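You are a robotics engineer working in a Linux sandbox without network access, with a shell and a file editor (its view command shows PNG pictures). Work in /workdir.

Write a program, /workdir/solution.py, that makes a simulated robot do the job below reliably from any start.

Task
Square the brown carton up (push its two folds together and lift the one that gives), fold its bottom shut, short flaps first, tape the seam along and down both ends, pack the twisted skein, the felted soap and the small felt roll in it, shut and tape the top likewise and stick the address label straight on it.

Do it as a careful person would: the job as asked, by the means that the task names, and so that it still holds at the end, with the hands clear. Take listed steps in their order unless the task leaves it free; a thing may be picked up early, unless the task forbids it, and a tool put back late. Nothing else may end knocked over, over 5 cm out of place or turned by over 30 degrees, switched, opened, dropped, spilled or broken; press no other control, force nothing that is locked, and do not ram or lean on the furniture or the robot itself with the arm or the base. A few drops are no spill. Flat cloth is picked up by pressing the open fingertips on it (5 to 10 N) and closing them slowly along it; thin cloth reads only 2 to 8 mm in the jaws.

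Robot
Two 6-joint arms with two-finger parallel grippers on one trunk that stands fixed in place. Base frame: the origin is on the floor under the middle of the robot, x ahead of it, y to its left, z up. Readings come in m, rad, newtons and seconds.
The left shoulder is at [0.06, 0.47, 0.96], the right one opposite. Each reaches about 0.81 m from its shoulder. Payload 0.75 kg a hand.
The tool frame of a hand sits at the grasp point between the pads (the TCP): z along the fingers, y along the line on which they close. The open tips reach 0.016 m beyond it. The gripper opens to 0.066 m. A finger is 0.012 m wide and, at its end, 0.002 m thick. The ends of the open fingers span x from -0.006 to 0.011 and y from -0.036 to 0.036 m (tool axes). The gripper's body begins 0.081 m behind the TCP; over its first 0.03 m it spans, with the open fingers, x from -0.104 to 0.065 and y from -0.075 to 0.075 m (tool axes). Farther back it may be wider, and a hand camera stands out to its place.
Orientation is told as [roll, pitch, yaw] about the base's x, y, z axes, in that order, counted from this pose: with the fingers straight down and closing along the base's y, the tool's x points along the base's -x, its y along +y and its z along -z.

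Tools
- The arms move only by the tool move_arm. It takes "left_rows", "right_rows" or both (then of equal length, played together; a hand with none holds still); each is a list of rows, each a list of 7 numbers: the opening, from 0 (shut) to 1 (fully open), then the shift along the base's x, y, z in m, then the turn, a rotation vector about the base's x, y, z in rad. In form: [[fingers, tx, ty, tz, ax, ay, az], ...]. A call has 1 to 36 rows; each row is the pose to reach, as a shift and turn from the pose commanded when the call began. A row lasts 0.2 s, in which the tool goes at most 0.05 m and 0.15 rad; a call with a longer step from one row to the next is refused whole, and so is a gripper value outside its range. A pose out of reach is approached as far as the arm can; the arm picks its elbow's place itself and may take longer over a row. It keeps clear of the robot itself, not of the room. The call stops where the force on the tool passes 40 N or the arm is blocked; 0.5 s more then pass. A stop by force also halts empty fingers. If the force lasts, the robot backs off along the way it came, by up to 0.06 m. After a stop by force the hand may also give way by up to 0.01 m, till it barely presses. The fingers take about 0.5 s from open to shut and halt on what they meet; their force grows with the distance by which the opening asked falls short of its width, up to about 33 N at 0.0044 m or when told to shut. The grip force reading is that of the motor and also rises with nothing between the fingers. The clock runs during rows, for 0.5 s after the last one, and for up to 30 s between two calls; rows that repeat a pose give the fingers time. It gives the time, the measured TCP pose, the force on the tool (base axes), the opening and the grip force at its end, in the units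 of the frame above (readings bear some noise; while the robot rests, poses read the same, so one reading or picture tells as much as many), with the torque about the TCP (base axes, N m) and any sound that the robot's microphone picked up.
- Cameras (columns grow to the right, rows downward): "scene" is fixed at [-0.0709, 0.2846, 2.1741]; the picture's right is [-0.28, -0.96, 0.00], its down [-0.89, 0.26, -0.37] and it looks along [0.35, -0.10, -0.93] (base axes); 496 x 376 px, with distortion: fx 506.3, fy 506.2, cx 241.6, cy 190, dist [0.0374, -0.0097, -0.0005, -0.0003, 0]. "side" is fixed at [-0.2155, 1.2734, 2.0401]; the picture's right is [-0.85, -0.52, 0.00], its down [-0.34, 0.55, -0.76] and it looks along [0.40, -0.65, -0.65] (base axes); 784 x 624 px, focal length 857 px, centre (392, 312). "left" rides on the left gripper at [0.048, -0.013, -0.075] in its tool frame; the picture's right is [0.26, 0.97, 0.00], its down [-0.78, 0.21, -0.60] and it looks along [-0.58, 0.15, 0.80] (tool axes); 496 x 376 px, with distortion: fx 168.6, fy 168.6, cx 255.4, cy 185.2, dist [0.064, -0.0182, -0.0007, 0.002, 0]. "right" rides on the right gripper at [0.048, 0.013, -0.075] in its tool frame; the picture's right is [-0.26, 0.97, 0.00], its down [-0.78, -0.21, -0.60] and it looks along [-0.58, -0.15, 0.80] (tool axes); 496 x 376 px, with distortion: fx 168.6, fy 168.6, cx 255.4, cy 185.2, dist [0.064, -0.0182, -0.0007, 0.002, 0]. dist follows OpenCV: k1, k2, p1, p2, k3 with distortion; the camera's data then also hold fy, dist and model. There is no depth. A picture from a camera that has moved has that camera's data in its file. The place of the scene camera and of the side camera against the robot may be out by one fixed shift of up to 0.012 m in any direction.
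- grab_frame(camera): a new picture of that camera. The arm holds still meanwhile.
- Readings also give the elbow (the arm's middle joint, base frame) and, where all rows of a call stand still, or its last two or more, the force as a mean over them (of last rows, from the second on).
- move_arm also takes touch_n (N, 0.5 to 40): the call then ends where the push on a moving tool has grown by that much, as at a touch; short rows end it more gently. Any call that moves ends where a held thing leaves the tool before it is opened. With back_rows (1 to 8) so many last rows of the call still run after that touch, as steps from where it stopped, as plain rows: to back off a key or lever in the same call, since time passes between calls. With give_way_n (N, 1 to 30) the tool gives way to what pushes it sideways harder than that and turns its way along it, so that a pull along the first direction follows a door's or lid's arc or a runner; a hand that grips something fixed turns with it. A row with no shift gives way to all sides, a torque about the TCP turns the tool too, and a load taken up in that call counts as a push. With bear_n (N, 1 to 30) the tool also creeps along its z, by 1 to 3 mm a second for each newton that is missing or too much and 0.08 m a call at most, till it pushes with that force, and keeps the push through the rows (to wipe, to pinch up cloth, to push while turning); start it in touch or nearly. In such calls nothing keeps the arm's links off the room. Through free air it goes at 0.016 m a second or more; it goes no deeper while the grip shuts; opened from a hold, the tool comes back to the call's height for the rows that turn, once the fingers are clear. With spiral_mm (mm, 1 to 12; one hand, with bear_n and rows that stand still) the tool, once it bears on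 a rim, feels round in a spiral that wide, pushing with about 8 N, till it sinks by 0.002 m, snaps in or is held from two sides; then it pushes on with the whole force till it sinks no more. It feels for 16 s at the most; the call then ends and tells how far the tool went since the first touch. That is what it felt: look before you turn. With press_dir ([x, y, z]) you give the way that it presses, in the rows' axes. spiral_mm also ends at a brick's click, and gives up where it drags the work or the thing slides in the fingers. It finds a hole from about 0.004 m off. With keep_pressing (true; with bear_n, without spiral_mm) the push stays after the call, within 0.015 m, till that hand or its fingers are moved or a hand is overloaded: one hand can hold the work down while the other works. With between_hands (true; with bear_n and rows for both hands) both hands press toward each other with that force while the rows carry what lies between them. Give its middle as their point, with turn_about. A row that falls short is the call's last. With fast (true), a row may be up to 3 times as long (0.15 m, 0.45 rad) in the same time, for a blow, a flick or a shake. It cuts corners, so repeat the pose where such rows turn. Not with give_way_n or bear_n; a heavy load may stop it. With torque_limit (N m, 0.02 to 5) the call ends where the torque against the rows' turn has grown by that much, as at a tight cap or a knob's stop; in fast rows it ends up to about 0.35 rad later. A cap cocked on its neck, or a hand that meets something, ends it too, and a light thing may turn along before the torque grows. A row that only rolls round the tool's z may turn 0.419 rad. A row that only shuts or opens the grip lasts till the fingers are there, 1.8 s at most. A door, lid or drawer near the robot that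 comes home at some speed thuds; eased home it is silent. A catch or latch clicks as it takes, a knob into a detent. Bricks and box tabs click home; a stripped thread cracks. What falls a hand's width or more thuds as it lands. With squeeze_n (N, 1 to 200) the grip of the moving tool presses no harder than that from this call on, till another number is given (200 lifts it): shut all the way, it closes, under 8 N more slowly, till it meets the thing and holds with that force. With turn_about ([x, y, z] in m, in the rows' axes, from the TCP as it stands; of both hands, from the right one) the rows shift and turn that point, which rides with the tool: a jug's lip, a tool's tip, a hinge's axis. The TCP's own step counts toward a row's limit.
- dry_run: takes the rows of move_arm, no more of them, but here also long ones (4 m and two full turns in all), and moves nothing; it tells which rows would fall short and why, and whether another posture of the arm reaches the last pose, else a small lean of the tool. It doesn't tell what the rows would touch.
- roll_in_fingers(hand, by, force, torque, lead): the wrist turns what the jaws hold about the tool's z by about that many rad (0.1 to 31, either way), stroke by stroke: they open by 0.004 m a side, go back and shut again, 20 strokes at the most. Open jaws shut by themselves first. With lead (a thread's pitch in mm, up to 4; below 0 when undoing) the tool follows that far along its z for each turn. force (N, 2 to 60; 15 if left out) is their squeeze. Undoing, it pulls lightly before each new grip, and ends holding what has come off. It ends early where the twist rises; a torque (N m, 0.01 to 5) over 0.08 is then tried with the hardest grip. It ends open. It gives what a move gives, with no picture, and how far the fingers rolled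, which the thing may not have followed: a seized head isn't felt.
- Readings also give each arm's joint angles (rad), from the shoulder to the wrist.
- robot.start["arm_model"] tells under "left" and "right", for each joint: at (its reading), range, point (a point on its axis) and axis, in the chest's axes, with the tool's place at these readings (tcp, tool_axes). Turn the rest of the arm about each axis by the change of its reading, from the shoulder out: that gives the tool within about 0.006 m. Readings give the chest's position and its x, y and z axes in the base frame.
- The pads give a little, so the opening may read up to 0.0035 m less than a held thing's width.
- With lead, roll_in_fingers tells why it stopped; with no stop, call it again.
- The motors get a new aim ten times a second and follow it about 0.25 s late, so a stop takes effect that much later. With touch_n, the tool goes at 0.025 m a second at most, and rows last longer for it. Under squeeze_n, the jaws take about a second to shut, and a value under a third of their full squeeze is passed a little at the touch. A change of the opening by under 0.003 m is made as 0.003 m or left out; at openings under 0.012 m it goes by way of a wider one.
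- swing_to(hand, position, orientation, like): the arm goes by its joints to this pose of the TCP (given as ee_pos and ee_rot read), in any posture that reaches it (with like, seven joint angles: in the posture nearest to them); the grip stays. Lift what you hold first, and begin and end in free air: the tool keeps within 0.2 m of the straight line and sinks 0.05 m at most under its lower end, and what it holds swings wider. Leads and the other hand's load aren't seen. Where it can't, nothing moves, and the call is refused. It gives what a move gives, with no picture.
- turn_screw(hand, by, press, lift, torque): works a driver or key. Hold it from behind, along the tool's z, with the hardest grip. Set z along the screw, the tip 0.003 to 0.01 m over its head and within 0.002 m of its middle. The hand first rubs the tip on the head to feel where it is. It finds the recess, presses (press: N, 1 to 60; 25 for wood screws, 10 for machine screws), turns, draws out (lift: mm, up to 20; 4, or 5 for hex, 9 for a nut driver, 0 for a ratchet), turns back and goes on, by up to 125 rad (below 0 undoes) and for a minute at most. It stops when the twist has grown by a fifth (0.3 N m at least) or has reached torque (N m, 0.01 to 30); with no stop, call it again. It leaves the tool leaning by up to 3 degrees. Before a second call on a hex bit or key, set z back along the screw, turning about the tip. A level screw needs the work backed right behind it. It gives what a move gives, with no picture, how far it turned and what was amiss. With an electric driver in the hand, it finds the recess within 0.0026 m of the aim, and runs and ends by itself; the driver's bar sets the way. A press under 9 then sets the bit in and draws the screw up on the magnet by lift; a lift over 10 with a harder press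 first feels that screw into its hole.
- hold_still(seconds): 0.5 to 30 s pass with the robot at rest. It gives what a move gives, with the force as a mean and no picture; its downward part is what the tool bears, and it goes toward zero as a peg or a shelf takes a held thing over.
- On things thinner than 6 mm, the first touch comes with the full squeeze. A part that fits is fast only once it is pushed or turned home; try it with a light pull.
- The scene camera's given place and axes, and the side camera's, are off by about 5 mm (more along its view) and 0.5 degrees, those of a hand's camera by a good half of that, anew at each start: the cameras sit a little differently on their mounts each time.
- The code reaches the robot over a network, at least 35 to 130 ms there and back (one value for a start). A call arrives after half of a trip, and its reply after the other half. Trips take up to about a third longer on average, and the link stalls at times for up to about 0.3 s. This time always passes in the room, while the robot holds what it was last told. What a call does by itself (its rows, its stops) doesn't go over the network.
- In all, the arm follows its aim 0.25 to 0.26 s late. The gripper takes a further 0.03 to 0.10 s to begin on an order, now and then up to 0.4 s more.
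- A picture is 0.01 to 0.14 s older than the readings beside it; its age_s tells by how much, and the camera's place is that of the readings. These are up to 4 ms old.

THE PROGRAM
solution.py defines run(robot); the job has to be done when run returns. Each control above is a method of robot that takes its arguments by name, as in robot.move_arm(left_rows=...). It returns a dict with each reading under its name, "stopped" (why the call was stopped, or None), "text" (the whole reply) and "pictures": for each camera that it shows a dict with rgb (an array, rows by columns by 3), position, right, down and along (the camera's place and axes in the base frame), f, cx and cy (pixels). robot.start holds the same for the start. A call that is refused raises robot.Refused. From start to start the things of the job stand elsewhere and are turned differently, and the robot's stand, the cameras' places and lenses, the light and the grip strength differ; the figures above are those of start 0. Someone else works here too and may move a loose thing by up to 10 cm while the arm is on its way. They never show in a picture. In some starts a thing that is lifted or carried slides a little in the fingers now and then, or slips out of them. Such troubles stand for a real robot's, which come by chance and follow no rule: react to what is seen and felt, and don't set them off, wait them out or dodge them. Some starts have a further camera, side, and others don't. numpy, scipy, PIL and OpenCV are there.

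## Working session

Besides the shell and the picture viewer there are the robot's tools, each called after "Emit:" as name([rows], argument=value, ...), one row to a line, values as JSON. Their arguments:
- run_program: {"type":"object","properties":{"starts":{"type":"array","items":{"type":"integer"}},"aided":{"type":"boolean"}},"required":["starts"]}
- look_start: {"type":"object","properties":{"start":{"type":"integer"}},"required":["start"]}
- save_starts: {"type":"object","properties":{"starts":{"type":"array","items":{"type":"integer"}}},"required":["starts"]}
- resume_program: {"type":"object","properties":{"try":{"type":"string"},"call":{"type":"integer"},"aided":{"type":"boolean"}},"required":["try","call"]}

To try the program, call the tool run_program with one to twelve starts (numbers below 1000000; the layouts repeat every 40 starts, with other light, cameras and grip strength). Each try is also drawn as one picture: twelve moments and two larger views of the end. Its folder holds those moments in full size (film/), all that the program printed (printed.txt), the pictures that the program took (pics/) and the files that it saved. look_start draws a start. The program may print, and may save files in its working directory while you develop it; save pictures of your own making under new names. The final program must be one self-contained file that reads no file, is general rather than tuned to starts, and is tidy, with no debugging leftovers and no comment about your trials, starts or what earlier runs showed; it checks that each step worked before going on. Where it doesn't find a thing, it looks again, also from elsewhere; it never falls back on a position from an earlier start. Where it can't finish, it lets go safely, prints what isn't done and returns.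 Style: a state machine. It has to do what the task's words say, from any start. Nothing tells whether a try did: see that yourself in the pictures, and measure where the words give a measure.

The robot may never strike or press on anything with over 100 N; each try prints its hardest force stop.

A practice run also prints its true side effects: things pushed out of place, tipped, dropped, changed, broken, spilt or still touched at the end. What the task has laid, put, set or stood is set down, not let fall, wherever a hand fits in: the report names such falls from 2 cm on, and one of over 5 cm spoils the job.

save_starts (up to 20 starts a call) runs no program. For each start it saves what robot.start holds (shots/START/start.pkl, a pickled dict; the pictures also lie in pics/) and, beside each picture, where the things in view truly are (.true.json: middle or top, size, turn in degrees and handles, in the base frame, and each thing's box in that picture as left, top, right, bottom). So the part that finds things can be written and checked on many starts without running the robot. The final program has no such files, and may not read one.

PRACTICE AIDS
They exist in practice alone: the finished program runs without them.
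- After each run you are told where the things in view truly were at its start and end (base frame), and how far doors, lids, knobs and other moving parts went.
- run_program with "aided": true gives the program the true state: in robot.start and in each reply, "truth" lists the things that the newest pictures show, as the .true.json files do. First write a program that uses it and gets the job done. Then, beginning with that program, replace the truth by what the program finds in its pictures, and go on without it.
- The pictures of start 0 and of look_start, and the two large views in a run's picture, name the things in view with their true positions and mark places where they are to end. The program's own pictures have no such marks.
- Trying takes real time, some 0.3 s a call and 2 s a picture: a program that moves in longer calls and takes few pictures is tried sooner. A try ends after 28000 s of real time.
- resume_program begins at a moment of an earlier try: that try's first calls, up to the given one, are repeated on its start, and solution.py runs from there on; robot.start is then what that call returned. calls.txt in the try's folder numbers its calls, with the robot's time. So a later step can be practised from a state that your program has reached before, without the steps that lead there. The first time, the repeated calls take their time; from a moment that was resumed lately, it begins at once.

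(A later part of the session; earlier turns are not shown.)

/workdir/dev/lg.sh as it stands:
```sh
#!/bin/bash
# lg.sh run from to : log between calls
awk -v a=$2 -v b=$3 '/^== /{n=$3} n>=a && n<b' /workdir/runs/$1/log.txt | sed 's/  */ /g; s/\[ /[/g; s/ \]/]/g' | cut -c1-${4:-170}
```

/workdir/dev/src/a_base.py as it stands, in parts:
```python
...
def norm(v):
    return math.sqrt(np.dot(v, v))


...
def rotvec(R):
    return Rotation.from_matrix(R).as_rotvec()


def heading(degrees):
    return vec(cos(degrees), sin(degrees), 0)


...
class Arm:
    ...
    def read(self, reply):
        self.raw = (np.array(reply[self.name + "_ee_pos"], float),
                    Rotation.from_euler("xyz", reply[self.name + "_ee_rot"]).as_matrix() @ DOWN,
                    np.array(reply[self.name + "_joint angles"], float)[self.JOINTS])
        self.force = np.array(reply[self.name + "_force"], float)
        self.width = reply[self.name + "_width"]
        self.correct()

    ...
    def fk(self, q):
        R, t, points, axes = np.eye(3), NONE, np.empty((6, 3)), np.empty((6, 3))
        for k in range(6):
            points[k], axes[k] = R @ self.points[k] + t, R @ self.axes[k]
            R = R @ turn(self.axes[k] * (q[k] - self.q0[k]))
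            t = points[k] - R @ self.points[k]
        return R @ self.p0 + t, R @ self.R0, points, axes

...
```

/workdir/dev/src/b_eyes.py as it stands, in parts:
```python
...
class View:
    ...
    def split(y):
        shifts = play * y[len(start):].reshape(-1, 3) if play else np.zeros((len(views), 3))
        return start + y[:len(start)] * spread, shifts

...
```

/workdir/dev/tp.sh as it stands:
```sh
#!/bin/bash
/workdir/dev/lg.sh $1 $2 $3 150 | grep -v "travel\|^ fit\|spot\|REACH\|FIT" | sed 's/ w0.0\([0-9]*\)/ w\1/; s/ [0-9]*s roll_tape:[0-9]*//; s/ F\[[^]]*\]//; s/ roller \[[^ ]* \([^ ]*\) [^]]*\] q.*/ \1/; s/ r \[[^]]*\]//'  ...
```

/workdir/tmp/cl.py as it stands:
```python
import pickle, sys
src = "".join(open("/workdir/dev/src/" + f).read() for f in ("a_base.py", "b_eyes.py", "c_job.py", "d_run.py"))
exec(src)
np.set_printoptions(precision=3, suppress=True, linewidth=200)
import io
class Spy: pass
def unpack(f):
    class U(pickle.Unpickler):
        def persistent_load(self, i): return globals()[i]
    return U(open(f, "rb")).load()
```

Emit:
run_program(starts=[56,79,81,93,82,83], aided=true)

```text
start 56: the program ran to its end; ended at 970 s after 551 calls; force stops 0; side effects: none; picture: runs/138_start56/film.png
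truly, at the start (base frame, m): brown carton middle [0.415, 0.01, 0.742], turned -90.0 degrees; twisted skein middle [0.344, 0.363, 0.758], turned 5.0 degrees; brown carton inside top [0.37, 0.01, 0.813], turned -90.0 degrees; felted soap middle [0.417, 0.185, 0.756], turned -167.0 degrees; small felt roll middle [0.482, 0.31, 0.759], turned 83.0 degrees; address label middle [0.445, -0.51, 0.815], turned -90.0 degrees; brown carton back bottom flap middle [0.329, -0.13, 0.751], turned to 0.0 degrees (shut 90.0, open 0.0); brown carton front bottom flap middle [0.329, 0.01, 0.742], turned to 0.0 degrees (shut 90.0, open 0.0); brown carton left bottom flap middle [0.333, 0.045, 0.748], turned to 0.0 degrees (shut 90.0, open 0.0); brown carton back wall middle [0.415, -0.13, 0.751], turned to 178.0 degrees (shut 90.0, open 0.0); brown carton left wall middle [0.415, 0.045, 0.748], turned to 2.0 degrees (shut 90.0, open 0.0); leaflet middle [0.634, 0.22, 0.887], turned -90.0 degrees; brown carton left top flap middle [0.497, 0.045, 0.748], turned to 0.0 degrees (shut 90.0, open 0.0); brown carton back top flap middle [0.501, -0.13, 0.751], turned to 0.0 degrees (shut 90.0, open 0.0); brown carton front top flap middle [0.501, 0.01, 0.742], turned to 0.0 degrees (shut 90.0, open 0.0); teal tape gun middle [0.439, -0.343, 0.769], turned 6.0 degrees
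truly, at the end (base frame, m): brown carton middle [0.352, -0.053, 0.792], turned 156.0 degrees; twisted skein middle [0.338, -0.015, 0.766], turned 157.0 degrees; brown carton inside top [0.381, 0.013, 0.748], turned 156.0 degrees; felted soap middle [0.37, 0.051, 0.762], turned -29.0 degrees; small felt roll middle [0.343, 0.022, 0.79], turned 156.0 degrees; address label middle [0.364, -0.005, 0.845], turned -114.0 degrees; brown carton front top flap middle [0.367, -0.02, 0.843], turned to 90.3 degrees (shut 90.0, open 0.0); brown carton right top flap middle [0.315, 0.043, 0.839], turned to 89.9 degrees (shut 90.0, open 0.0); brown carton back top flap middle [0.393, 0.047, 0.843], turned to 90.3 degrees (shut 90.0, open 0.0); brown carton left top flap middle [0.444, -0.016, 0.839], turned to 90.0 degrees (shut 90.0, open 0.0); brown carton back wall middle [0.407, 0.08, 0.792], turned to 91.7 degrees (shut 90.0, open 0.0); brown carton right wall middle [0.282, 0.057, 0.792], turned to 88.3 degrees (shut 90.0, open 0.0); brown carton left wall middle [0.477, -0.03, 0.792], turned to 88.3 degrees (shut 90.0, open 0.0); brown carton front bottom flap middle [0.367, -0.02, 0.742], turned to 90.0 degrees (shut 90.0, open 0.0); brown carton back bottom flap middle [0.393, 0.047, 0.742], turned to 90.0 degrees (shut 90.0, open 0.0); brown carton left bottom flap middle [0.444, -0.016, 0.745], turned to 89.7 degrees (shut 90.0, open 0.0)
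truly, parts that move: brown carton back bottom flap turns from 90 (shut) to 0 (open) degrees: 0 at the start, -0.1 to 90.4 on the way, 90 at the end; brown carton front bottom flap turns from 90 (shut) to 0 (open) degrees: 0 at the start, -4.9 to 90.6 on the way, 90 at the end; brown carton left bottom flap turns from 90 (shut) to 0 (open) degrees: 0 at the start, -1.4 to 105 on the way, 89.7 at the end; brown carton back wall turns from 90 (shut) to 0 (open) degrees: 178 at the start, 45 to 178 on the way, 91.7 at the end; brown carton left wall turns from 90 (shut) to 0 (open) degrees: 2 at the start, 2 to 135 on the way, 88.3 at the end; brown carton left top flap turns from 90 (shut) to 0 (open) degrees: 0 at the start, -1.7 to 156.7 on the way, 90 at the end; brown carton back top flap turns from 90 (shut) to 0 (open) degrees: 0 at the start, -34.8 to 90.4 on the way, 90.3 at the end; brown carton front top flap turns from 90 (shut) to 0 (open) degrees: 0 at the start, -36.6 to 90.4 on the way, 90.3 at the end
  FIT 241 bot 0.353 0.005 -20 sh-4 q0.70 5,2,-0@90/90 6,-1,-0@90/90 3,-4,-0@90/90 3,-1,-0@90/90
  FIT 254 on  0.352 0.046 0 sh3 q0.88 3,-1,1@3/-1 3,-4,-3@1/1 ? 3,-5,4@7/5
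survey@0 make_room@31 clear@31 make_room@43 slide@43 inspect_lying@49 make_room@53 clear@53 make_room@68 square@68 inspect_lying@88 stand_up@92 short@106 crease_far@125 near@138 right@161 left@167 take_gun@174 right_gun@182 tape@186 put_gun@223 check_tape@228 tip_over@236 set_upright@250 spread@264 pick@276 stow@286 pick@299 stow@309 pick@323 stow@333 pick@344 gather@350 short@362 crease_far@387 near@400 right@423 left@429 take_gun@436 right_gun@444 tape@447 put_gun@484 check_tape@489 take_label@500 stick_label@512 press_label@538 -> done

start 79: the program ran to its end; ended at 267 s after 177 calls; force stops 0; side effects: none; picture: runs/138_start79/film.png
truly, at the start (base frame, m): brown carton middle [0.406, 0.053, 0.742], turned -56.0 degrees; twisted skein middle [0.296, 0.317, 0.758], turned -104.0 degrees; brown carton inside top [0.368, 0.028, 0.813], turned -56.0 degrees; felted soap middle [0.416, 0.236, 0.756], turned -125.0 degrees; small felt roll middle [0.421, 0.444, 0.759], turned 57.0 degrees; address label middle [0.359, -0.468, 0.815], turned -77.0 degrees; leaflet middle [0.63, 0.286, 0.887], turned -88.0 degrees; brown carton front bottom flap middle [0.334, 0.005, 0.742], turned to 0.0 degrees (shut 90.0, open 0.0); brown carton back bottom flap middle [0.411, -0.111, 0.751], turned to 0.0 degrees (shut 90.0, open 0.0); brown carton left bottom flap middle [0.317, 0.037, 0.748], turned to 0.0 degrees (shut 90.0, open 0.0); brown carton back wall middle [0.483, -0.064, 0.751], turned to 178.0 degrees (shut 90.0, open 0.0); brown carton left wall middle [0.386, 0.082, 0.748], turned to 2.0 degrees (shut 90.0, open 0.0); brown carton front top flap middle [0.477, 0.101, 0.742], turned to 0.0 degrees (shut 90.0, open 0.0);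 brown carton left top flap middle [0.455, 0.128, 0.748], turned to 0.0 degrees (shut 90.0, open 0.0); brown carton back top flap middle [0.555, -0.016, 0.751], turned to 0.0 degrees (shut 90.0, open 0.0); teal tape gun middle [0.51, -0.267, 0.769], turned 10.0 degrees
truly, at the end (base frame, m): brown carton middle [0.398, 0.071, 0.742], turned -60.0 degrees; twisted skein middle [0.312, 0.315, 0.758], turned -155.0 degrees; brown carton inside top [0.359, 0.049, 0.813], turned -60.0 degrees; felted soap middle [0.413, 0.286, 0.756], turned -156.0 degrees; small felt roll middle [0.421, 0.444, 0.759], turned 57.0 degrees; address label middle [0.359, -0.468, 0.815], turned -77.0 degrees; brown carton left wall middle [0.381, 0.102, 0.748], turned to 2.0 degrees (shut 90.0, open 0.0); brown carton back bottom flap middle [0.392, -0.093, 0.751], turned to 0.0 degrees (shut 90.0, open 0.0); brown carton left bottom flap middle [0.309, 0.061, 0.748], turned to 0.0 degrees (shut 90.0, open 0.0); brown carton right bottom flap middle [0.412, -0.122, 0.744], turned to 0.0 degrees (shut 90.0, open 0.0); brown carton left top flap middle [0.452, 0.142, 0.748], turned to 0.0 degrees (shut 90.0, open 0.0); brown carton front bottom flap middle [0.323, 0.029, 0.742], turned to 0.1 degrees (shut 90.0, open 0.0); brown carton front top flap middle [0.473, 0.114, 0.742], turned to 0.0 degrees (shut 90.0, open 0.0); brown carton back wall middle [0.467, -0.05, 0.751], turned to 178.0 degrees (shut 90.0, open 0.0); teal tape gun middle [0.509, -0.269, 0.769], turned 11.0 degrees; brown carton back top flap middle [0.542, -0.008, 0.751], turned to 0.0 degrees (shut 90.0, open 0.0)
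truly, parts that move: brown carton front bottom flap turns from 90 (shut) to 0 (open) degrees: 0 at the start, 0 to 0.1 on the way, 0.1 at the end; brown carton back bottom flap turns from 90 (shut) to 0 (open) degrees: 0 at the start, 0 to 0 on the way, 0 at the end; brown carton left bottom flap turns from 90 (shut) to 0 (open) degrees: 0 at the start, 0 to 0 on the way, 0 at the end; brown carton back wall turns from 90 (shut) to 0 (open) degrees: 178 at the start, 178 to 178 on the way, 178 at the end; brown carton left wall turns from 90 (shut) to 0 (open) degrees: 2 at the start, 2 to 2 on the way, 2 at the end; brown carton front top flap turns from 90 (shut) to 0 (open) degrees: 0 at the start, 0 to 0 on the way, 0 at the end; brown carton left top flap turns from 90 (shut) to 0 (open) degrees: 0 at the start, 0 to 0 on the way, 0 at the end; brown carton back top flap turns from 90 (shut) to 0 (open) degrees: 0 at the start, 0 to 0 on the way, 0 at the end
  STOP 66 in row 7 (right hand): the arm was blocked (hand on something outside); the comman
square: stopped in row 7 (right hand): the arm was blocked (hand on something outside); the commanded pose is now the measured one
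  STOP 100 in row 8 (right hand): the arm was blocked (hand on something outside); the comman
square: stopped in row 8 (right hand): the arm was blocked (hand on something outside); the commanded pose is now the measured one
square: stopped in row 9 (right hand): the arm was blocked (hand on something outside); the commanded pose is now the measured one
square: stopped in row 9 (right hand): the arm was blocked (hand on something outside); the commanded pose is now the measured one
square: stopped in row 9 (right hand): the arm was blocked (hand on something outside); the commanded pose is now the measured one
survey@0 make_room@31 clear@31 make_room@43 slide@43 inspect_lying@49 make_room@53 square@53 recover@66 inspect_lying@71 make_room@75 clear@75 make_room@87 square@87 recover@100 inspect_lying@105 make_room@109 square@109 recover@122 inspect_lying@127 make_room@131 square@131 recover@146 inspect_lying@151 make_room@155 square@155 recover@168 inspect_lying@173 make_room@177 -> make_room

start 81: the program ran to its end; ended at 930 s after 524 calls; force stops 0; side effects: none; picture: runs/138_start81/film.png
truly, at the start (base frame, m): brown carton middle [0.465, 0.11, 0.742], turned -90.0 degrees; twisted skein middle [0.337, 0.382, 0.758], turned -107.0 degrees; brown carton inside top [0.42, 0.11, 0.813], turned -90.0 degrees; felted soap middle [0.532, 0.296, 0.756], turned -39.0 degrees; small felt roll middle [0.535, 0.441, 0.759], turned 103.0 degrees; address label middle [0.495, -0.41, 0.815], turned -90.0 degrees; brown carton back bottom flap middle [0.379, -0.03, 0.751], turned to 0.0 degrees (shut 90.0, open 0.0); brown carton back wall middle [0.465, -0.03, 0.751], turned to 178.0 degrees (shut 90.0, open 0.0); brown carton front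 bottom flap middle [0.379, 0.11, 0.742], turned to 0.0 degrees (shut 90.0, open 0.0); leaflet middle [0.684, 0.32, 0.887], turned -90.0 degrees; brown carton left bottom flap middle [0.383, 0.145, 0.748], turned to 0.0 degrees (shut 90.0, open 0.0); brown carton left wall middle [0.465, 0.145, 0.748], turned to 2.0 degrees (shut 90.0, open 0.0); brown carton back top flap middle [0.551, -0.03, 0.751], turned to 0.0 degrees (shut 90.0, open 0.0); teal tape gun middle [0.489, -0.244, 0.769], turned 6.0 degrees; brown carton left top flap middle [0.547, 0.145, 0.748], turned to 0.0 degrees (shut 90.0, open 0.0); brown carton front top flap middle [0.551, 0.11, 0.742], turned to 0.0 degrees (shut 90.0, open 0.0)
truly, at the end (base frame, m): brown carton middle [0.363, -0.052, 0.792], turned 156.0 degrees; twisted skein middle [0.349, -0.016, 0.766], turned -19.0 degrees; brown carton inside top [0.392, 0.014, 0.748], turned 156.0 degrees; felted soap middle [0.38, 0.052, 0.762], turned -25.0 degrees; small felt roll middle [0.355, 0.02, 0.789], turned 160.0 degrees; address label middle [0.374, -0.005, 0.845], turned -114.0 degrees; brown carton right top flap middle [0.325, 0.045, 0.839], turned to 90.0 degrees (shut 90.0, open 0.0); brown carton back top flap middle [0.401, 0.05, 0.843], turned to 90.3 degrees (shut 90.0, open 0.0); brown carton front top flap middle [0.378, -0.019, 0.843], turned to 90.3 degrees (shut 90.0, open 0.0); brown carton left top flap middle [0.454, -0.015, 0.839], turned to 90.0 degrees (shut 90.0, open 0.0); brown carton back wall middle [0.415, 0.082, 0.792], turned to 92.8 degrees (shut 90.0, open 0.0); brown carton right wall middle [0.292, 0.058, 0.792], turned to 87.2 degrees (shut 90.0, open 0.0); brown carton left wall middle [0.487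, -0.028, 0.792], turned to 87.2 degrees (shut 90.0, open 0.0); teal tape gun middle [0.487, -0.248, 0.769], turned 7.0 degrees; brown carton back bottom flap middle [0.401, 0.05, 0.742], turned to 90.0 degrees (shut 90.0, open 0.0); brown carton front bottom flap middle [0.378, -0.019, 0.742], turned to 90.0 degrees (shut 90.0, open 0.0)
truly, parts that move: brown carton back bottom flap turns from 90 (shut) to 0 (open) degrees: 0 at the start, 0 to 90.4 on the way, 90 at the end; brown carton back wall turns from 90 (shut) to 0 (open) degrees: 178 at the start, 45 to 178 on the way, 92.8 at the end; brown carton front bottom flap turns from 90 (shut) to 0 (open) degrees: 0 at the start, -4.8 to 90.5 on the way, 90 at the end; brown carton left bottom flap turns from 90 (shut) to 0 (open) degrees: 0 at the start, -2.2 to 104.8 on the way, 89.7 at the end; brown carton left wall turns from 90 (shut) to 0 (open) degrees: 2 at the start, 2 to 135 on the way, 87.2 at the end; brown carton back top flap turns from 90 (shut) to 0 (open) degrees: 0 at the start, -35.1 to 90.3 on the way, 90.3 at the end; brown carton left top flap turns from 90 (shut) to 0 (open) degrees: 0 at the start, -2.7 to 164.3 on the way, 90 at the end; brown carton front top flap turns from 90 (shut) to 0 (open) degrees: 0 at the start, -36.3 to 90.4 on the way, 90.3 at the end
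  REACH square:1514 right short 0.020 to [0.46  0.058 0.829] q [ 0.88  1.02  0.74  0.17  0.98 -0.76]
  REACH square:1515 right short 0.020 to [ 0.452 -0.074  0.971] q [ 0.79  0.82  0.58 -0.    1.74 -0.78]
survey@0 make_room@31 slide@31 inspect_lying@35 make_room@39 slide@39 inspect_lying@43 make_room@47 square@47 inspect_lying@66 stand_up@70 short@84 crease_far@103 near@116 right@139 left@145 take_gun@152 right_gun@160 tape@165 put_gun@202 check_tape@207 tip_over@215 set_upright@229 spread@243 pick@255 stow@266 pick@278 stow@289 pick@302 stow@312 pick@323 gather@329 short@341 crease_far@366 near@378 right@401 left@407 take_gun@414 right_gun@422 tape@428 put_gun@465 check_tape@470 take_label@481 stick_label@491 press_label@511 -> done

start 93: the program ran to its end; ended at 274 s after 199 calls; force stops 0; side effects: none; picture: runs/138_start93/film.png
truly, at the start (base frame, m): brown carton middle [0.443, 0.173, 0.742], turned -70.0 degrees; twisted skein middle [0.484, 0.596, 0.758], turned 59.0 degrees; brown carton inside top [0.401, 0.158, 0.813], turned -70.0 degrees; felted soap middle [0.47, 0.378, 0.756], turned 27.0 degrees; small felt roll middle [0.594, 0.383, 0.759], turned -94.0 degrees; address label middle [0.596, -0.326, 0.815], turned -115.0 degrees; brown carton back bottom flap middle [0.411, 0.012, 0.751], turned to 0.0 degrees (shut 90.0, open 0.0); brown carton front bottom flap middle [0.362, 0.143, 0.742], turned to 0.0 degrees (shut 90.0, open 0.0); brown carton left bottom flap middle [0.353, 0.177, 0.748], turned to 0.0 degrees (shut 90.0, open 0.0); brown carton left wall middle [0.431, 0.206, 0.748], turned to 2.0 degrees (shut 90.0, open 0.0); brown carton back wall middle [0.492, 0.042, 0.751], turned to 178.0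 degrees (shut 90.0, open 0.0); brown carton left top flap middle [0.508, 0.235, 0.748], turned to 0.0 degrees (shut 90.0, open 0.0); brown carton front top flap middle [0.524, 0.203, 0.742], turned to 0.0 degrees (shut 90.0, open 0.0); brown carton back top flap middle [0.573, 0.072, 0.751], turned to 0.0 degrees (shut 90.0, open 0.0); leaflet middle [0.716, 0.388, 0.887], turned -86.0 degrees; teal tape gun middle [0.591, -0.128, 0.769], turned 9.0 degrees
truly, at the end (base frame, m): brown carton middle [0.412, 0.14, 0.742], turned -77.0 degrees; twisted skein middle [0.484, 0.596, 0.758], turned 59.0 degrees; brown carton inside top [0.369, 0.13, 0.813], turned -77.0 degrees; felted soap middle [0.47, 0.378, 0.756], turned 27.0 degrees; small felt roll middle [0.594, 0.383, 0.759], turned -94.0 degrees; address label middle [0.596, -0.326, 0.815], turned -115.0 degrees; brown carton back bottom flap middle [0.359, -0.016, 0.751], turned to 0.0 degrees (shut 90.0, open 0.0); brown carton left bottom flap middle [0.324, 0.156, 0.748], turned to 0.0 degrees (shut 90.0, open 0.0); brown carton left wall middle [0.405, 0.174, 0.748], turned to 2.0 degrees (shut 90.0, open 0.0); brown carton front bottom flap middle [0.328, 0.12, 0.742], turned to 0.1 degrees (shut 90.0, open 0.0); brown carton back wall middle [0.444, 0.003, 0.751], turned to 178.0 degrees (shut 90.0, open 0.0); brown carton left top flap middle [0.485, 0.192, 0.748], turned to 0.0 degrees (shut 90.0, open 0.0); brown carton front top flap middle [0.497, 0.159, 0.742], turned to 0.0 degrees (shut 90.0, open 0.0); brown carton back top flap middle [0.528, 0.022, 0.751], turned to 0.0 degrees (shut 90.0, open 0.0); teal tape gun middle [0.591, -0.128, 0.769], turned 9.0 degrees; label feeder middle [0.62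, -0.337, 0.777], turned -115.0 degrees
truly, parts that move: brown carton back bottom flap turns from 90 (shut) to 0 (open) degrees: 0 at the start, 0 to 0 on the way, 0 at the end; brown carton front bottom flap turns from 90 (shut) to 0 (open) degrees: 0 at the start, 0 to 0.1 on the way, 0.1 at the end; brown carton left bottom flap turns from 90 (shut) to 0 (open) degrees: 0 at the start, 0 to 0 on the way, 0 at the end; brown carton left wall turns from 90 (shut) to 0 (open) degrees: 2 at the start, 2 to 2 on the way, 2 at the end; brown carton back wall turns from 90 (shut) to 0 (open) degrees: 178 at the start, 178 to 178 on the way, 178 at the end; brown carton left top flap turns from 90 (shut) to 0 (open) degrees: 0 at the start, 0 to 0 on the way, 0 at the end; brown carton front top flap turns from 90 (shut) to 0 (open) degrees: 0 at the start, 0 to 0 on the way, 0 at the end; brown carton back top flap turns from 90 (shut) to 0 (open) degrees: 0 at the start, 0 to 0 on the way, 0 at the end
  STOP 56 in row 7 (right hand): the arm was blocked (hand on something outside); the comman
square: stopped in row 7 (right hand): the arm was blocked (hand on something outside); the commanded pose is now the measured one
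  STOP 77 in row 8 (right hand): the arm was blocked (hand on something outside); the comman
square: stopped in row 8 (right hand): the arm was blocked (hand on something outside); the commanded pose is now the measured one
square: stopped in row 9 (right hand): the arm was blocked (hand on something outside); the commanded pose is now the measured one
square: stopped in row 10 (right hand): the arm was blocked (hand on something outside); the commanded pose is now the measured one
square: stopped in row 10 (right hand): the arm was blocked (hand on something outside); the commanded pose is now the measured one
square: stopped in row 10 (right hand): the arm was blocked (hand on something outside); the commanded pose is now the measured one
square: stopped in row 10 (right hand): the arm was blocked (hand on something outside); the commanded pose is now the measured one
survey@0 make_room@31 slide@31 inspect_lying@37 make_room@41 square@41 recover@56 inspect_lying@60 make_room@64 square@64 recover@77 inspect_lying@82 make_room@86 square@86 recover@100 inspect_lying@105 make_room@109 square@109 recover@122 inspect_lying@126 make_room@130 square@130 recover@143 inspect_lying@148 make_room@152 square@152 recover@166 inspect_lying@171 make_room@175 square@175 recover@191 inspect_lying@195 make_room@199 -> make_room

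start 82: the program ran to its end; ended at 1152 s after 660 calls; force stops 0; side effects: none; picture: runs/138_start82/film.png
truly, at the start (base frame, m): brown carton middle [0.379, 0.138, 0.742], turned -82.0 degrees; twisted skein middle [0.294, 0.369, 0.758], turned -112.0 degrees; brown carton inside top [0.335, 0.131, 0.813], turned -82.0 degrees; felted soap middle [0.41, 0.369, 0.756], turned 144.0 degrees; small felt roll middle [0.497, 0.365, 0.759], turned -94.0 degrees; address label middle [0.541, -0.487, 0.815], turned -92.0 degrees; leaflet middle [0.634, 0.27, 0.887], turned -90.0 degrees; brown carton left top flap middle [0.456, 0.184, 0.748], turned to 0.0 degrees (shut 90.0, open 0.0); brown carton left wall middle [0.374, 0.172, 0.748], turned to 2.0 degrees (shut 90.0, open 0.0); brown carton front top flap middle [0.464, 0.149, 0.742], turned to 0.0 degrees (shut 90.0, open 0.0); brown carton left bottom flap middle [0.292, 0.161, 0.748], turned to 0.0 degrees (shut 90.0, open 0.0); brown carton back bottom flap middle [0.312, -0.013, 0.751], turned to 0.0 degrees (shut 90.0, open 0.0); brown carton back wall middle [0.398, -0.001, 0.751], turned to 178.0 degrees (shut 90.0, open 0.0); brown carton front bottom flap middle [0.293, 0.126, 0.742], turned to 0.0 degrees (shut 90.0, open 0.0); bobbin winder plug middle [0.752, 0.31, 0.995], turned 90.0 degrees; brown carton back top flap middle [0.483, 0.011, 0.751], turned to 0.0 degrees (shut 90.0, open 0.0)
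truly, at the end (base frame, m): brown carton middle [0.362, -0.054, 0.792], turned 153.0 degrees; twisted skein middle [0.349, -0.017, 0.766], turned -31.0 degrees; brown carton inside top [0.394, 0.01, 0.748], turned 153.0 degrees; felted soap middle [0.389, 0.049, 0.762], turned 153.0 degrees; small felt roll middle [0.363, 0.018, 0.788], turned -27.0 degrees; address label middle [0.379, -0.006, 0.845], turned -117.0 degrees; brown carton front top flap middle [0.378, -0.022, 0.843], turned to 90.3 degrees (shut 90.0, open 0.0); brown carton right top flap middle [0.329, 0.045, 0.839], turned to 90.0 degrees (shut 90.0, open 0.0); brown carton back top flap middle [0.405, 0.045, 0.843], turned to 90.3 degrees (shut 90.0, open 0.0); brown carton left top flap middle [0.455, -0.022, 0.839], turned to 90.0 degrees (shut 90.0, open 0.0); brown carton back wall middle [0.421, 0.077, 0.792], turned to 92.7 degrees (shut 90.0, open 0.0); brown carton right wall middle [0.296, 0.06, 0.792], turned to 87.3 degrees (shut 90.0, open 0.0); brown carton left wall middle [0.487, -0.036, 0.792], turned to 87.3 degrees (shut 90.0, open 0.0); brown carton front bottom flap middle [0.378, -0.022, 0.742], turned to 90.0 degrees (shut 90.0, open 0.0); brown carton back bottom flap middle [0.405, 0.045, 0.742], turned to 90.0 degrees (shut 90.0, open 0.0); leaflet middle [0.634, 0.27, 0.887], turned -90.0 degrees
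truly, parts that move: brown carton left top flap turns from 90 (shut) to 0 (open) degrees: 0 at the start, -1.8 to 157.2 on the way, 90 at the end; brown carton left wall turns from 90 (shut) to 0 (open) degrees: 2 at the start, 2 to 135 on the way, 87.3 at the end; brown carton front top flap turns from 90 (shut) to 0 (open) degrees: 0 at the start, -35.4 to 90.4 on the way, 90.3 at the end; brown carton left bottom flap turns from 90 (shut) to 0 (open) degrees: 0 at the start, -1.7 to 105.5 on the way, 89.7 at the end; brown carton back bottom flap turns from 90 (shut) to 0 (open) degrees: 0 at the start, -1.2 to 90.3 on the way, 90 at the end; brown carton back wall turns from 90 (shut) to 0 (open) degrees: 178 at the start, 45 to 178 on the way, 92.7 at the end; brown carton front bottom flap turns from 90 (shut) to 0 (open) degrees: 0 at the start, -4.3 to 90.5 on the way, 90 at the end; brown carton back top flap turns from 90 (shut) to 0 (open) degrees: 0 at the start, -35.5 to 90.4 on the way, 90.3 at the end
  tape [ 0.55  0.56  0.47  0.44  0.43  0.45  0.41 -0.07 -0.09  0.64  0.68]
  tape [ 0.54  0.55  0.45  0.44  0.45  0.47  0.4  -0.05 -0.08  0.65  0.61]
survey@0 make_room@31 square@31 inspect_lying@50 stand_up@54 short@68 crease_far@87 near@99 right@122 left@128 take_gun@135 right_gun@143 tape@148 put_gun@187 check_tape@192 tip_over@200 set_upright@214 spread@228 pick@240 stow@251 pick@263 stow@274 pick@287 stow@298 pick@309 gather@315 short@327 crease_far@352 near@365 right@388 left@394 take_gun@401 right_gun@409 tape@414 put_gun@452 check_tape@457 left@466 take_gun@473 right_gun@481 tape@486 put_gun@524 check_tape@529 left@538 take_gun@545 right_gun@553 tape@558 put_gun@596 check_tape@601 take_label@613 stick_label@625 press_label@647 -> done

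start 83: the program ran to its end; ended at 874 s after 535 calls; force stops 0; side effects: none; picture: runs/138_start83/film.png
truly, at the start (base frame, m): brown carton middle [0.375, 0.128, 0.742], turned -95.0 degrees; twisted skein middle [0.245, 0.292, 0.758], turned 50.0 degrees; brown carton inside top [0.33, 0.131, 0.813], turned -95.0 degrees; felted soap middle [0.353, 0.356, 0.756], turned 91.0 degrees; small felt roll middle [0.455, 0.315, 0.759], turned 129.0 degrees; address label middle [0.299, -0.443, 0.815], turned -115.0 degrees; leaflet middle [0.584, 0.32, 0.887], turned -90.0 degrees; brown carton back bottom flap middle [0.277, -0.005, 0.751], turned to 0.0 degrees (shut 90.0, open 0.0); brown carton back wall middle [0.364, -0.012, 0.751], turned to 178.0 degrees (shut 90.0, open 0.0); brown carton right wall middle [0.361, -0.047, 0.744], turned to 2.0 degrees (shut 90.0, open 0.0); brown carton back top flap middle [0.45, -0.019, 0.751], turned to 0.0 degrees (shut 90.0, open 0.0); brown carton right top flap middle [0.443, -0.053, 0.744], turned to -0.0 degrees (shut 90.0, open 0.0); brown carton front bottom flap middle [0.289, 0.135, 0.742], turned to 0.0 degrees (shut 90.0, open 0.0); brown carton left bottom flap middle [0.295, 0.169, 0.748], turned to 0.0 degrees (shut 90.0, open 0.0); bobbin winder plug middle [0.702, 0.36, 0.995], turned 90.0 degrees; brown carton left wall middle [0.378, 0.163, 0.748], turned to 2.0 degrees (shut 90.0, open 0.0)
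truly, at the end (base frame, m): brown carton middle [0.369, -0.045, 0.792], turned 157.0 degrees; twisted skein middle [0.351, -0.013, 0.766], turned 159.0 degrees; brown carton inside top [0.397, 0.021, 0.748], turned 157.0 degrees; felted soap middle [0.39, 0.061, 0.762], turned 156.0 degrees; small felt roll middle [0.365, 0.022, 0.78], turned -21.0 degrees; address label middle [0.392, 0.01, 0.845], turned 67.0 degrees; brown carton front top flap middle [0.383, -0.012, 0.843], turned to 90.3 degrees (shut 90.0, open 0.0); brown carton right top flap middle [0.33, 0.05, 0.839], turned to 90.0 degrees (shut 90.0, open 0.0); brown carton back top flap middle [0.408, 0.056, 0.843], turned to 90.3 degrees (shut 90.0, open 0.0); brown carton left top flap middle [0.461, -0.007, 0.839], turned to 90.0 degrees (shut 90.0, open 0.0); brown carton back wall middle [0.421, 0.089, 0.792], turned to 91.6 degrees (shut 90.0, open 0.0); brown carton right wall middle [0.297, 0.063, 0.792], turned to 88.4 degrees (shut 90.0, open 0.0); teal tape gun middle [0.46, -0.241, 0.769], turned 20.0 degrees; brown carton left wall middle [0.494, -0.02, 0.792], turned to 88.4 degrees (shut 90.0, open 0.0); leaflet middle [0.584, 0.32, 0.887], turned -90.0 degrees; brown carton front bottom flap middle [0.383, -0.012, 0.742], turned to 90.0 degrees (shut 90.0, open 0.0)
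truly, parts that move: brown carton back bottom flap turns from 90 (shut) to 0 (open) degrees: 0 at the start, -1.5 to 90.4 on the way, 90 at the end; brown carton back wall turns from 90 (shut) to 0 (open) degrees: 178 at the start, 45 to 178 on the way, 91.6 at the end; brown carton right wall turns from 90 (shut) to 0 (open) degrees: 2 at the start, 2 to 135 on the way, 88.4 at the end; brown carton back top flap turns from 90 (shut) to 0 (open) degrees: 0 at the start, -34.9 to 90.3 on the way, 90.3 at the end; brown carton right top flap turns from 90 (shut) to 0 (open) degrees: -0 at the start, -0 to 103.2 on the way, 90 at the end; brown carton front bottom flap turns from 90 (shut) to 0 (open) degrees: 0 at the start, -4.7 to 90.6 on the way, 90 at the end; brown carton left bottom flap turns from 90 (shut) to 0 (open) degrees: 0 at the start, -2 to 105.7 on the way, 89.7 at the end; brown carton left wall turns from 90 (shut) to 0 (open) degrees: 2 at the start, 2 to 135 on the way, 88.4 at the end
  FIT 216 on  0.355 0.051 -1 sh0 q0.84 -3,3,1@-1/-1 -3,-2,-0@-0/2 ? -4,-2,1@6/5
  choose right [-60.0, 90.0, 180.0] [ 1.   0.5  2.1 -0.6  1.7 -2.4] 3.70
  choose right [-60.0, 90.0, 180.0] [ 1.   0.5  2.1 -0.5  1.7 -2.4] 3.76
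survey@0 make_room@31 square@31 inspect_lying@50 stand_up@54 short@68 crease_far@87 near@101 right@124 left@130 take_gun@137 right_gun@145 tape@148 put_gun@187 check_tape@192 tip_over@202 set_upright@216 spread@230 pick@242 stow@252 pick@264 stow@276 pick@289 stow@300 pick@310 gather@316 short@328 crease_far@353 near@366 right@389 left@395 take_gun@402 right_gun@413 tape@416 put_gun@454 check_tape@459 take_label@471 take_label@483 take_label@493 stick_label@504 press_label@522 -> done
```

```bash
cd /workdir; dev/lg.sh 138_start79 53 54 200 | tail -9; echo; dev/lg.sh 138_start93 41 42 200 | tail -8;  dev/lg.sh 138_start93 152 153 200 | tail -5; echo;  dev/lg.sh 138_start83 31 32 200 | tail -10; echo;  dev/lg.sh 138_start81 47 48 200 | tail -12
```

```text
 [61 97s creep:415] l [0.327 0.178 0.74] e[-1 1 -1] r0 F[-3 6 1] w0.04 r [0.53 -0.155 0.738] e[0 -2 -3] r1 F[13 6 -3] w0.0
 [62 98s creep:415] l [0.33 0.173 0.741] e[0 0 0] r0 F[-5 4 1] w0.04 r [0.529 -0.155 0.738] e[1 -6 -3] r1 F[13 7 -2] w0.0
 [63 99s creep:415] l [0.332 0.17 0.741] e[-1 1 0] r0 F[-4 4 2] w0.04 r [0.523 -0.147 0.739] e[-3 -2 -2] r1 F[12 7 -5] w0.0
 [64 100s creep:415] l [0.334 0.166 0.741] e[-1 0 0] r0 F[-4 5 2] w0.04 r [0.52 -0.144 0.74] e[-3 -2 -1] r1 F[12 7 -4] w0.0
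 [65 101s square:1500] l [0.335 0.164 0.741] e[-1 0 0] r0 F[-4 4 2] w0.04 r [0.517 -0.14 0.741] e[-5 0 -1] r1 F[9 3 -4] w0.0
 STOP 66 in row 7 (right hand): the arm was blocked (hand on something outside); the comman
 TROUBLE stopped in row 7 (right hand): the arm was blocked (hand on something outside); the commanded pose is now the measured one
 [66 103s square:1502] l [0.335 0.163 0.741] e[0 0 0] r0 F[-1 0 -1] w0.04 r [0.516 -0.141 0.742] e[0 0 0] r0 F[-2 -2 -1] w0.0
 ^ raised in square:1502

 [52 81s creep:415] l [0.378 0.262 0.741] e[-1 -1 1] r0 F[-5 4 2] w0.0399 r [0.482 -0.101 0.744] e[0 0 0] r0 F[-8 -7 2] w0.0
 [53 82s creep:415] l [0.379 0.258 0.74] e[-1 -1 0] r1 F[-5 3 2] w0.0399 r [0.482 -0.097 0.744] e[1 -1 0] r0 F[-10 -7 1] w0.0
 [54 83s creep:415] l [0.38 0.254 0.74] e[-2 -1 0] r1 F[-4 3 2] w0.0399 r [0.48 -0.092 0.744] e[0 0 0] r0 F[-9 -7 2] w0.0
 [55 84s square:1500] l [0.38 0.251 0.74] e[-2 -1 0] r0 F[-5 5 3] w0.0399 r [0.479 -0.089 0.745] e[0 1 1] r0 F[0 -3 2] w0.0
 STOP 56 in row 7 (right hand): the arm was blocked (hand on something outside); the comman
 TROUBLE stopped in row 7 (right hand): the arm was blocked (hand on something outside); the commanded pose is now the measured one
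 [56 86s square:1502] l [0.381 0.251 0.74] e[0 0 0] r0 F[-1 1 2] w0.0399 r [0.48 -0.088 0.746] e[0 0 0] r0 F[5 5 0] w0.0
 ^ raised in square:1502
 [165 228s square:1500] l [0.381 0.246 0.74] e[-2 -1 0] r0 F[-7 5 2] w0.0399 r [0.462 -0.098 0.745] e[-1 1 1] r0 F[-7 -8 2] w0.0
 STOP 166 in row 10 (right hand): the arm was blocked (hand on something outside); the comma
 TROUBLE stopped in row 10 (right hand): the arm was blocked (hand on something outside); the commanded pose is now the measured one
 [166 230s square:1502] l [0.381 0.246 0.74] e[0 0 0] r0 F[1 1 0] w0.0399 r [0.462 -0.098 0.745] e[0 0 0] r0 F[5 4 -1] w0.0
 ^ raised in square:1502

 [41 63s creep:415] l [0.382 0.244 0.739] e[0 2 1] r0 F[-6 4 2] w0.04 r [0.351 -0.126 0.742] e[1 0 0] r0 F[-5 -4 1] w0.0
 [42 64s creep:415] l [0.381 0.239 0.738] e[0 2 0] r0 F[-6 4 2] w0.04 r [0.352 -0.121 0.742] e[1 0 0] r0 F[-5 -5 2] w0.0
 [43 64s square:1500] l [0.381 0.235 0.739] e[0 0 1] r0 F[-2 4 2] w0.04 r [0.352 -0.118 0.743] e[1 1 1] r0 F[-4 -4 3] w0.0
 [44 66s square:1502] l [0.381 0.235 0.74] e[0 -1 1] r0 F[2 19 -3] w0.04 r [0.352 -0.117 0.744] e[0 1 1] r0 F[-8 -23 3] w0.0
 [45 70s square:1504] l [0.381 0.234 0.739] e[0 -1 -1] r0 F[8 5 -3] w0.04 r [0.357 -0.098 0.814] e[3 1 1] r0 F[0 -9 -1] w0.0
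 [46 73s square:1510] l [0.375 0.16 0.746] e[1 2 -1] r0 F[-4 9 4] w0.04 r [0.362 -0.045 0.88] e[5 11 22] r4 F[-2 -5 16] w0.0
 [47 75s square:1512] r [0.362 -0.039 0.879] e[0 5 4] r1 F[-1 -6 13] w0.0
 [48 78s square:1513] l [0.389 0.335 0.928] e[0 0 -1] r0 F[0 -1 -4] w0.04
 [49 83s square:1514] r [0.381 0.07 0.841] e[9 6 27] r3 F[-6 -13 20] w0.0
 [50 88s square:1515] r [0.362 -0.065 0.954] e[1 0 -6] r1 F[6 8 0] w0.0

 [58 87s creep:415] l [0.462 0.227 0.739] e[0 2 0] r0 F[-6 4 2] w0.04 r [0.463 -0.136 0.743] e[0 0 0] r0 F[-7 -5 2] w0.0
 [59 88s square:1500] l [0.461 0.222 0.74] e[-2 -1 1] r0 F[-5 4 2] w0.04 r [0.462 -0.131 0.744] e[-1 2 1] r0 F[-8 -6 3] w0.0
 [60 90s square:1502] l [0.461 0.221 0.74] e[0 -1 0] r0 F[6 15 -1] w0.04 r [0.463 -0.131 0.744] e[1 1 1] r0 F[-5 -21 0] w0.0
 [61 93s square:1504] l [0.461 0.221 0.739] e[0 -1 -1] r0 F[9 6 -4] w0.0401 r [0.463 -0.112 0.813] e[1 1 -1] r0 F[0 -10 -1] w0.0
 [62 96s square:1510] l [0.459 0.157 0.746] e[-2 0 -2] r1 F[-6 7 3] w0.04 r [0.463 -0.044 0.881] e[0 11 22] r3 F[-4 -8 13] w0.0
 [63 98s square:1512] r [0.453 -0.038 0.879] e[-6 9 3] r1 F[0 -2 3] w0.0
 REACH square:1512 right short 0.005 to [0.459 -0.047 0.892] q [0.81 0.96 0.58 -0. 1.6 -0.76]
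 [64 101s square:1513] l [0.46 0.321 0.927] e[-1 -1 -3] r0 F[0 0 -4] w0.04
 [65 106s square:1514] r [0.468 0.066 0.827] e[5 1 13] r1 F[-8 -13 10] w0.0
 REACH square:1514 right short 0.020 to [0.46 0.058 0.829] q [0.88 1.02 0.74 0.17 0.98 -0.76]
 [66 112s square:1515] r [0.453 -0.071 0.953] e[1 3 -3] r1 F[12 12 3] w0.0
 REACH square:1515 right short 0.020 to [0.452 -0.074 0.971] q [0.79 0.82 0.58 -0. 1.74 -0.78]
```

```bash
cd /workdir; sed -n 57p runs/138_start93/calls.txt | cut -c1-400; cat > tmp/bl.py <<'E'
exec(open('/workdir/tmp/cl.py').read())
import glob
for d, n, st in (("138_start79", 66, 53), ("138_start93", 56, 41), ("138_start83", 44, 31), ("138_start81", 60, 47), ("138_start56", 81, 68), ("138_start82", 44, 31)):
    state, job = unpack(f"runs/{d}/state{st:03d}.pkl")
    F = {int(l.split()[0]): np.array(l.split()[1:], float) for l in open(f"runs/{d}/forces.txt")}
    e = heading(job.flat[2])
    for arm, k, sg in ((job.L, 0, 1), (job.R, 13, -1)):
        q = F[n][k:k + 7][arm.JOINTS] + arm.offset
        at, A, points, axes = arm.fk(q)
        dq = arm.GIVE * (np.cross(axes, at - points) @ (19 * sg * e))
        print(d, arm.name, dq, f"{norm(arm.fk(q + dq)[0] - at):.4f}", f"{norm(rotvec(arm.fk(q + dq)[1] @ A.T)):.3f}")
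E
python3 tmp/bl.py; grep -l "blocked" runs/*/log.txt | wc -l; grep -h -A3 "STOP.*blocked" runs/1[0-3]*/log.txt | grep "raised" | sed 's/:.*//' | sort | uniq -c
```

```text
57 88.7 s move_arm
138_start79 left [ 0.02  -0.015 -0.035  0.006 -0.025 -0.   ] 0.0283 0.076
138_start79 right [ 0.152  0.     0.     0.043  0.003 -0.   ] 0.0935 0.142
138_start93 left [ 0.067 -0.012 -0.027  0.019 -0.018  0.   ] 0.0351 0.078
138_start93 right [ 0.139 -0.006 -0.01   0.039 -0.006 -0.   ] 0.0854 0.127
138_start83 left [ 0.092 -0.007 -0.017  0.026 -0.011  0.   ] 0.0415 0.081
138_start83 right [ 0.071 -0.012 -0.027  0.019 -0.015 -0.   ] 0.0391 0.076
138_start81 left [ 0.109 -0.008 -0.016  0.031 -0.012  0.   ] 0.0572 0.098
138_start81 right [ 0.11  -0.009 -0.018  0.03  -0.01   0.   ] 0.0627 0.099
138_start56 left [ 0.072 -0.012 -0.027  0.02  -0.018  0.   ] 0.0388 0.081
138_start56 right [ 0.105 -0.007 -0.015  0.029 -0.006  0.   ] 0.0523 0.090
138_start82 left [ 0.073 -0.01  -0.025  0.021 -0.016  0.   ] 0.0348 0.076
138_start82 right [ 0.108 -0.008 -0.017  0.03  -0.009  0.   ] 0.0598 0.097
6
     12   ^ raised in square
```

```bash
cd /workdir; dev/tp.sh 138_start82 414 415 | head -11; dev/tp.sh 138_start82 486 487 | head -11;  dev/tp.sh 138_start82 558 559 | head -11; dev/tp.sh 138_start82 148 149 | head -11; grep -n "def tape_shown" -A28 dev/src/b_eyes.py
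```

```text
== tape 414
 choose right [] [0.6 0.4 1.1 0.4 0.8 -0.7] 0.40 h 40/0 0.033
 [417] e[1 0 1] r0 w217 T0.10 g22 n0 h 40/0 0.034
 [419] e[-12 14 -9] r4 w222 T0.81 g22 H rip n1 h 40/-3 0.026
 [421] e[-13 16 -8] r5 w227 T0.66 g22 h 39/-6 0.02
 [423] e[6 -7 -9] r1 w22 T0.21 g22 h 40/-2 0.03
 [425] e[20 -15 -11] r4 w225 T0.70 g22 H snap, rip h 41/-4 0.024
 [427] e[10 6 -5] r3 w25 T0.67 g22 H rip n2
 [428 750s tape:1901] l [0.362 0.136 0.897] e[1 -1 1] r0 w525
 choose left [90.0] [0.5 0.7 1.3 0.8 1.3 2.9] 0.15
 [431 760s steady:1889] l [0.425 0.052 0.857] e[-1 0 0] r0 w
== tape 486
 choose right [] [0.6 0.4 1.1 0.4 0.8 -0.7] 0.42 h 41/0 0.033
 [489] e[2 -1 0] r1 w217 T0.10 g22 n0 h 41/0 0.034
 [491] e[-11 14 -7] r4 w222 T0.75 g22 H rip n1 h 40/-3 0.026
 [493] e[-13 13 -8] r5 w227 T0.51 g22 h 40/-6 0.021
 [495] e[7 -5 -9] r1 w22 T0.05 g23 h 41/-2 0.03
 [497] e[19 -13 -13] r4 w225 T0.70 g22 H snap, rip h 41/-5 0.022
 [499] e[9 6 -4] r3 w248 T0.61 g22 H rip n2
 [500 880s tape:1901] l [0.363 0.142 0.894] e[0 -1 -1] r0 w52
 choose left [90.0] [0.5 0.7 1.3 0.8 1.3 2.9] 0.16
 [503 890s steady:1889] l [0.425 0.051 0.856] e[-2 -1 -1] r0 w
== tape 558
 choose right [] [0.6 0.4 1.1 0.4 0.8 -0.7] 0.40 h 40/0 0.033
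 [561] e[0 -1 -1] r0 w217 T0.13 g22 n0 h 40/0 0.034
 [563] e[-11 13 -3] r4 w222 T0.79 g22 H rip n1 h 39/-3 0.027
 [565] e[-13 14 -9] r5 w227 T0.47 g22 h 39/-6 0.021
 [567] e[5 -7 -9] r1 w22 T0.12 g22 h 40/-2 0.03
 [569] e[20 -14 -10] r4 w225 T0.66 g22 H rip h 40/-4 0.024
 [571] e[10 5 -6] r4 w25 T0.76 g22 H rip n2
 [572 1008s tape:1901] l [0.364 0.14 0.896] e[0 -1 0] r0 w517
 choose left [90.0] [0.5 0.7 1.3 0.8 1.3 2.9] 0.18
 [575 1018s steady:1889] l [0.428 0.048 0.858] e[0 -2 1] r0 w
== tape 148
 choose right [] [0.6 0.3 1.1 0.5 0.8 -0.7] 0.34 h 36/0 0.033
 [151] e[0 1 1] r0 w217 T0.12 g22 n0 h 36/0 0.033
 [153] e[-9 12 -5] r4 w222 T0.70 g22 n0 h 35/-3 0.026
 [155] e[-14 14 -4] r5 w227 T0.84 g23 H rip n1 h 34/-5 0.019
 [157] e[-16 15 -7] r5 w235 T0.50 g21 H rip h 30/-9 0.009
 [159] e[-1 -2 -1] r0 w217 T0.18 g22 h 30/0 0.033
 [161] e[4 -6 -3] r3 w217 T0.53 g21 H rip h 31/-1 0.033
 [163] e[6 -2 -2] r3 w217 T0.55 g22 H rip n3
 [164 287s tape:1901] l [0.325 0.122 0.965] e[2 0 1] r0 w515 H rip
 choose left [-90.0] [0.6 0.5 1.4 0.8 1.3 -0.1] 0.07
406:    def tape_shown(self, views):
407-        """Along the seam, then on the end walls: how much more orange the middle is than the card beside it."""
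408-        end, axes = LONG / 2 + 0.004, rot(Z, self.yaw)
409-        spots = [(vec(x, 0, 0), Z) for x in np.linspace(-0.09, 0.09, 7)] + [(vec(k * end, 0, -z), k * X) for k in (1, -1) for z in (0.016, 0.03)]
410-
411-        def contrast(view, point, normal):
412-            pixels = view.project(self.top + (point + np.outer((-0.008, 0, 0.008, -0.055, -0.045, 0.045, 0.055), Y)) @ axes.T)
413-            clear, orange = view.clear(pixels), view.at(view.log, pixels) @ vec(1, 0, -1)
414-            if unit(view.position - self.top - axes @ point) @ axes @ normal < (0.15 if view.arm else 0.35) or not (clear[1] and clear[3:].any()):
415-                return -math.inf
416-            return np.median(orange[:3]) - np.median(orange[3:][clear[3:]])
417-
418-        return np.array([max(contrast(view, *place) for view in views) for place in spots])
419-
420-
421-def find_carton(cartons, views, flaps, widest):
422-    """Of the poses that the carton may be in, the one that shows best: its numbers, how well they show, and that pose."""
423-    fits = []
424-    for span in (0.0, 0.03, widest):
425-        fits = [max(fits + [(*carton.fit(views, span, flaps), carton) for carton in cartons], key=lambda fit: fit[1])]
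426-        if fits[0][1] > 0.8:
427-            break
428-    return fits[0]
429-
430-
431-HANDLE, ROLLER, HUB = vec(-0.05, -0.018, 0), vec(0.1415, -0.0505, 0), vec(0.04, 0.0085, 0)
432-
433-
434-def gun_seat(tilt, twist=0.0, roll=0.0, *slid):
```

```bash
cd /workdir; ls runs/138_start82/tape*; python3 dev/faces.py runs/138_start82/tape466.pkl runs/138_start82/tape538.pkl runs/138_start82/tape61*.pkl; cat dev/faces.py
```

```text
runs/138_start82/tape200.pkl
runs/138_start82/tape466.pkl
runs/138_start82/tape538.pkl
runs/138_start82/tape610.pkl
"""usage: faces.py dump.pkl ... : rectified far wall, top, near wall per view"""
exec(open('/workdir/dev/off.py').read())
def load(f):
    vs, T, *more = pickle.load(open(f, 'rb')); views = []
    for rgb, cam, pos, axes, K, dist, gain in vs:
        v = View(dict(rgb=rgb, position=pos, right=axes[:, 0], down=axes[:, 1], along=axes[:, 2], f=K[0, 0], fy=K[1, 1], cx=K[0, 2], cy=K[1, 2], dist=dist), cam, None, gain); views.append(v)
    return views, T, more
def unfolded(c, v):
    s = np.arange(-0.21, 0.21, 0.001); y = np.arange(-0.08, 0.08, 0.001)
    P = np.stack(np.broadcast_arrays(np.clip(s, -0.109, 0.109)[None], -y[:, None], -np.maximum(np.abs(s) - 0.109, 0)[None]), -1) @ rot(Z, c.yaw).T + c.top
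    px = v.project(P).astype(np.float32); im = cv2.remap(v.rgb, px[..., 0], px[..., 1], cv2.INTER_LINEAR)
    loc = (v.position - c.top) @ rot(Z, c.yaw)
    if loc[0] < 0.115: im[:, s > 0.109] = 0
    if loc[0] > -0.115: im[:, s < -0.109] = 0
    for t in (-0.159, -0.139, 0.139, 0.159): im[:6, np.abs(s - t) < 0.0006] = 255
    return im
if __name__ == "__main__":
    rows = []
    for f in sys.argv[1:]:
        views, T, more = load(f); c = Carton(more[0], 0, 0, 0); c.numbers = more[-1]
        rows.append(np.hstack([unfolded(c, v) for v in views]))
    Image.fromarray(np.vstack(rows)).save('/workdir/tmp/a.png')
```

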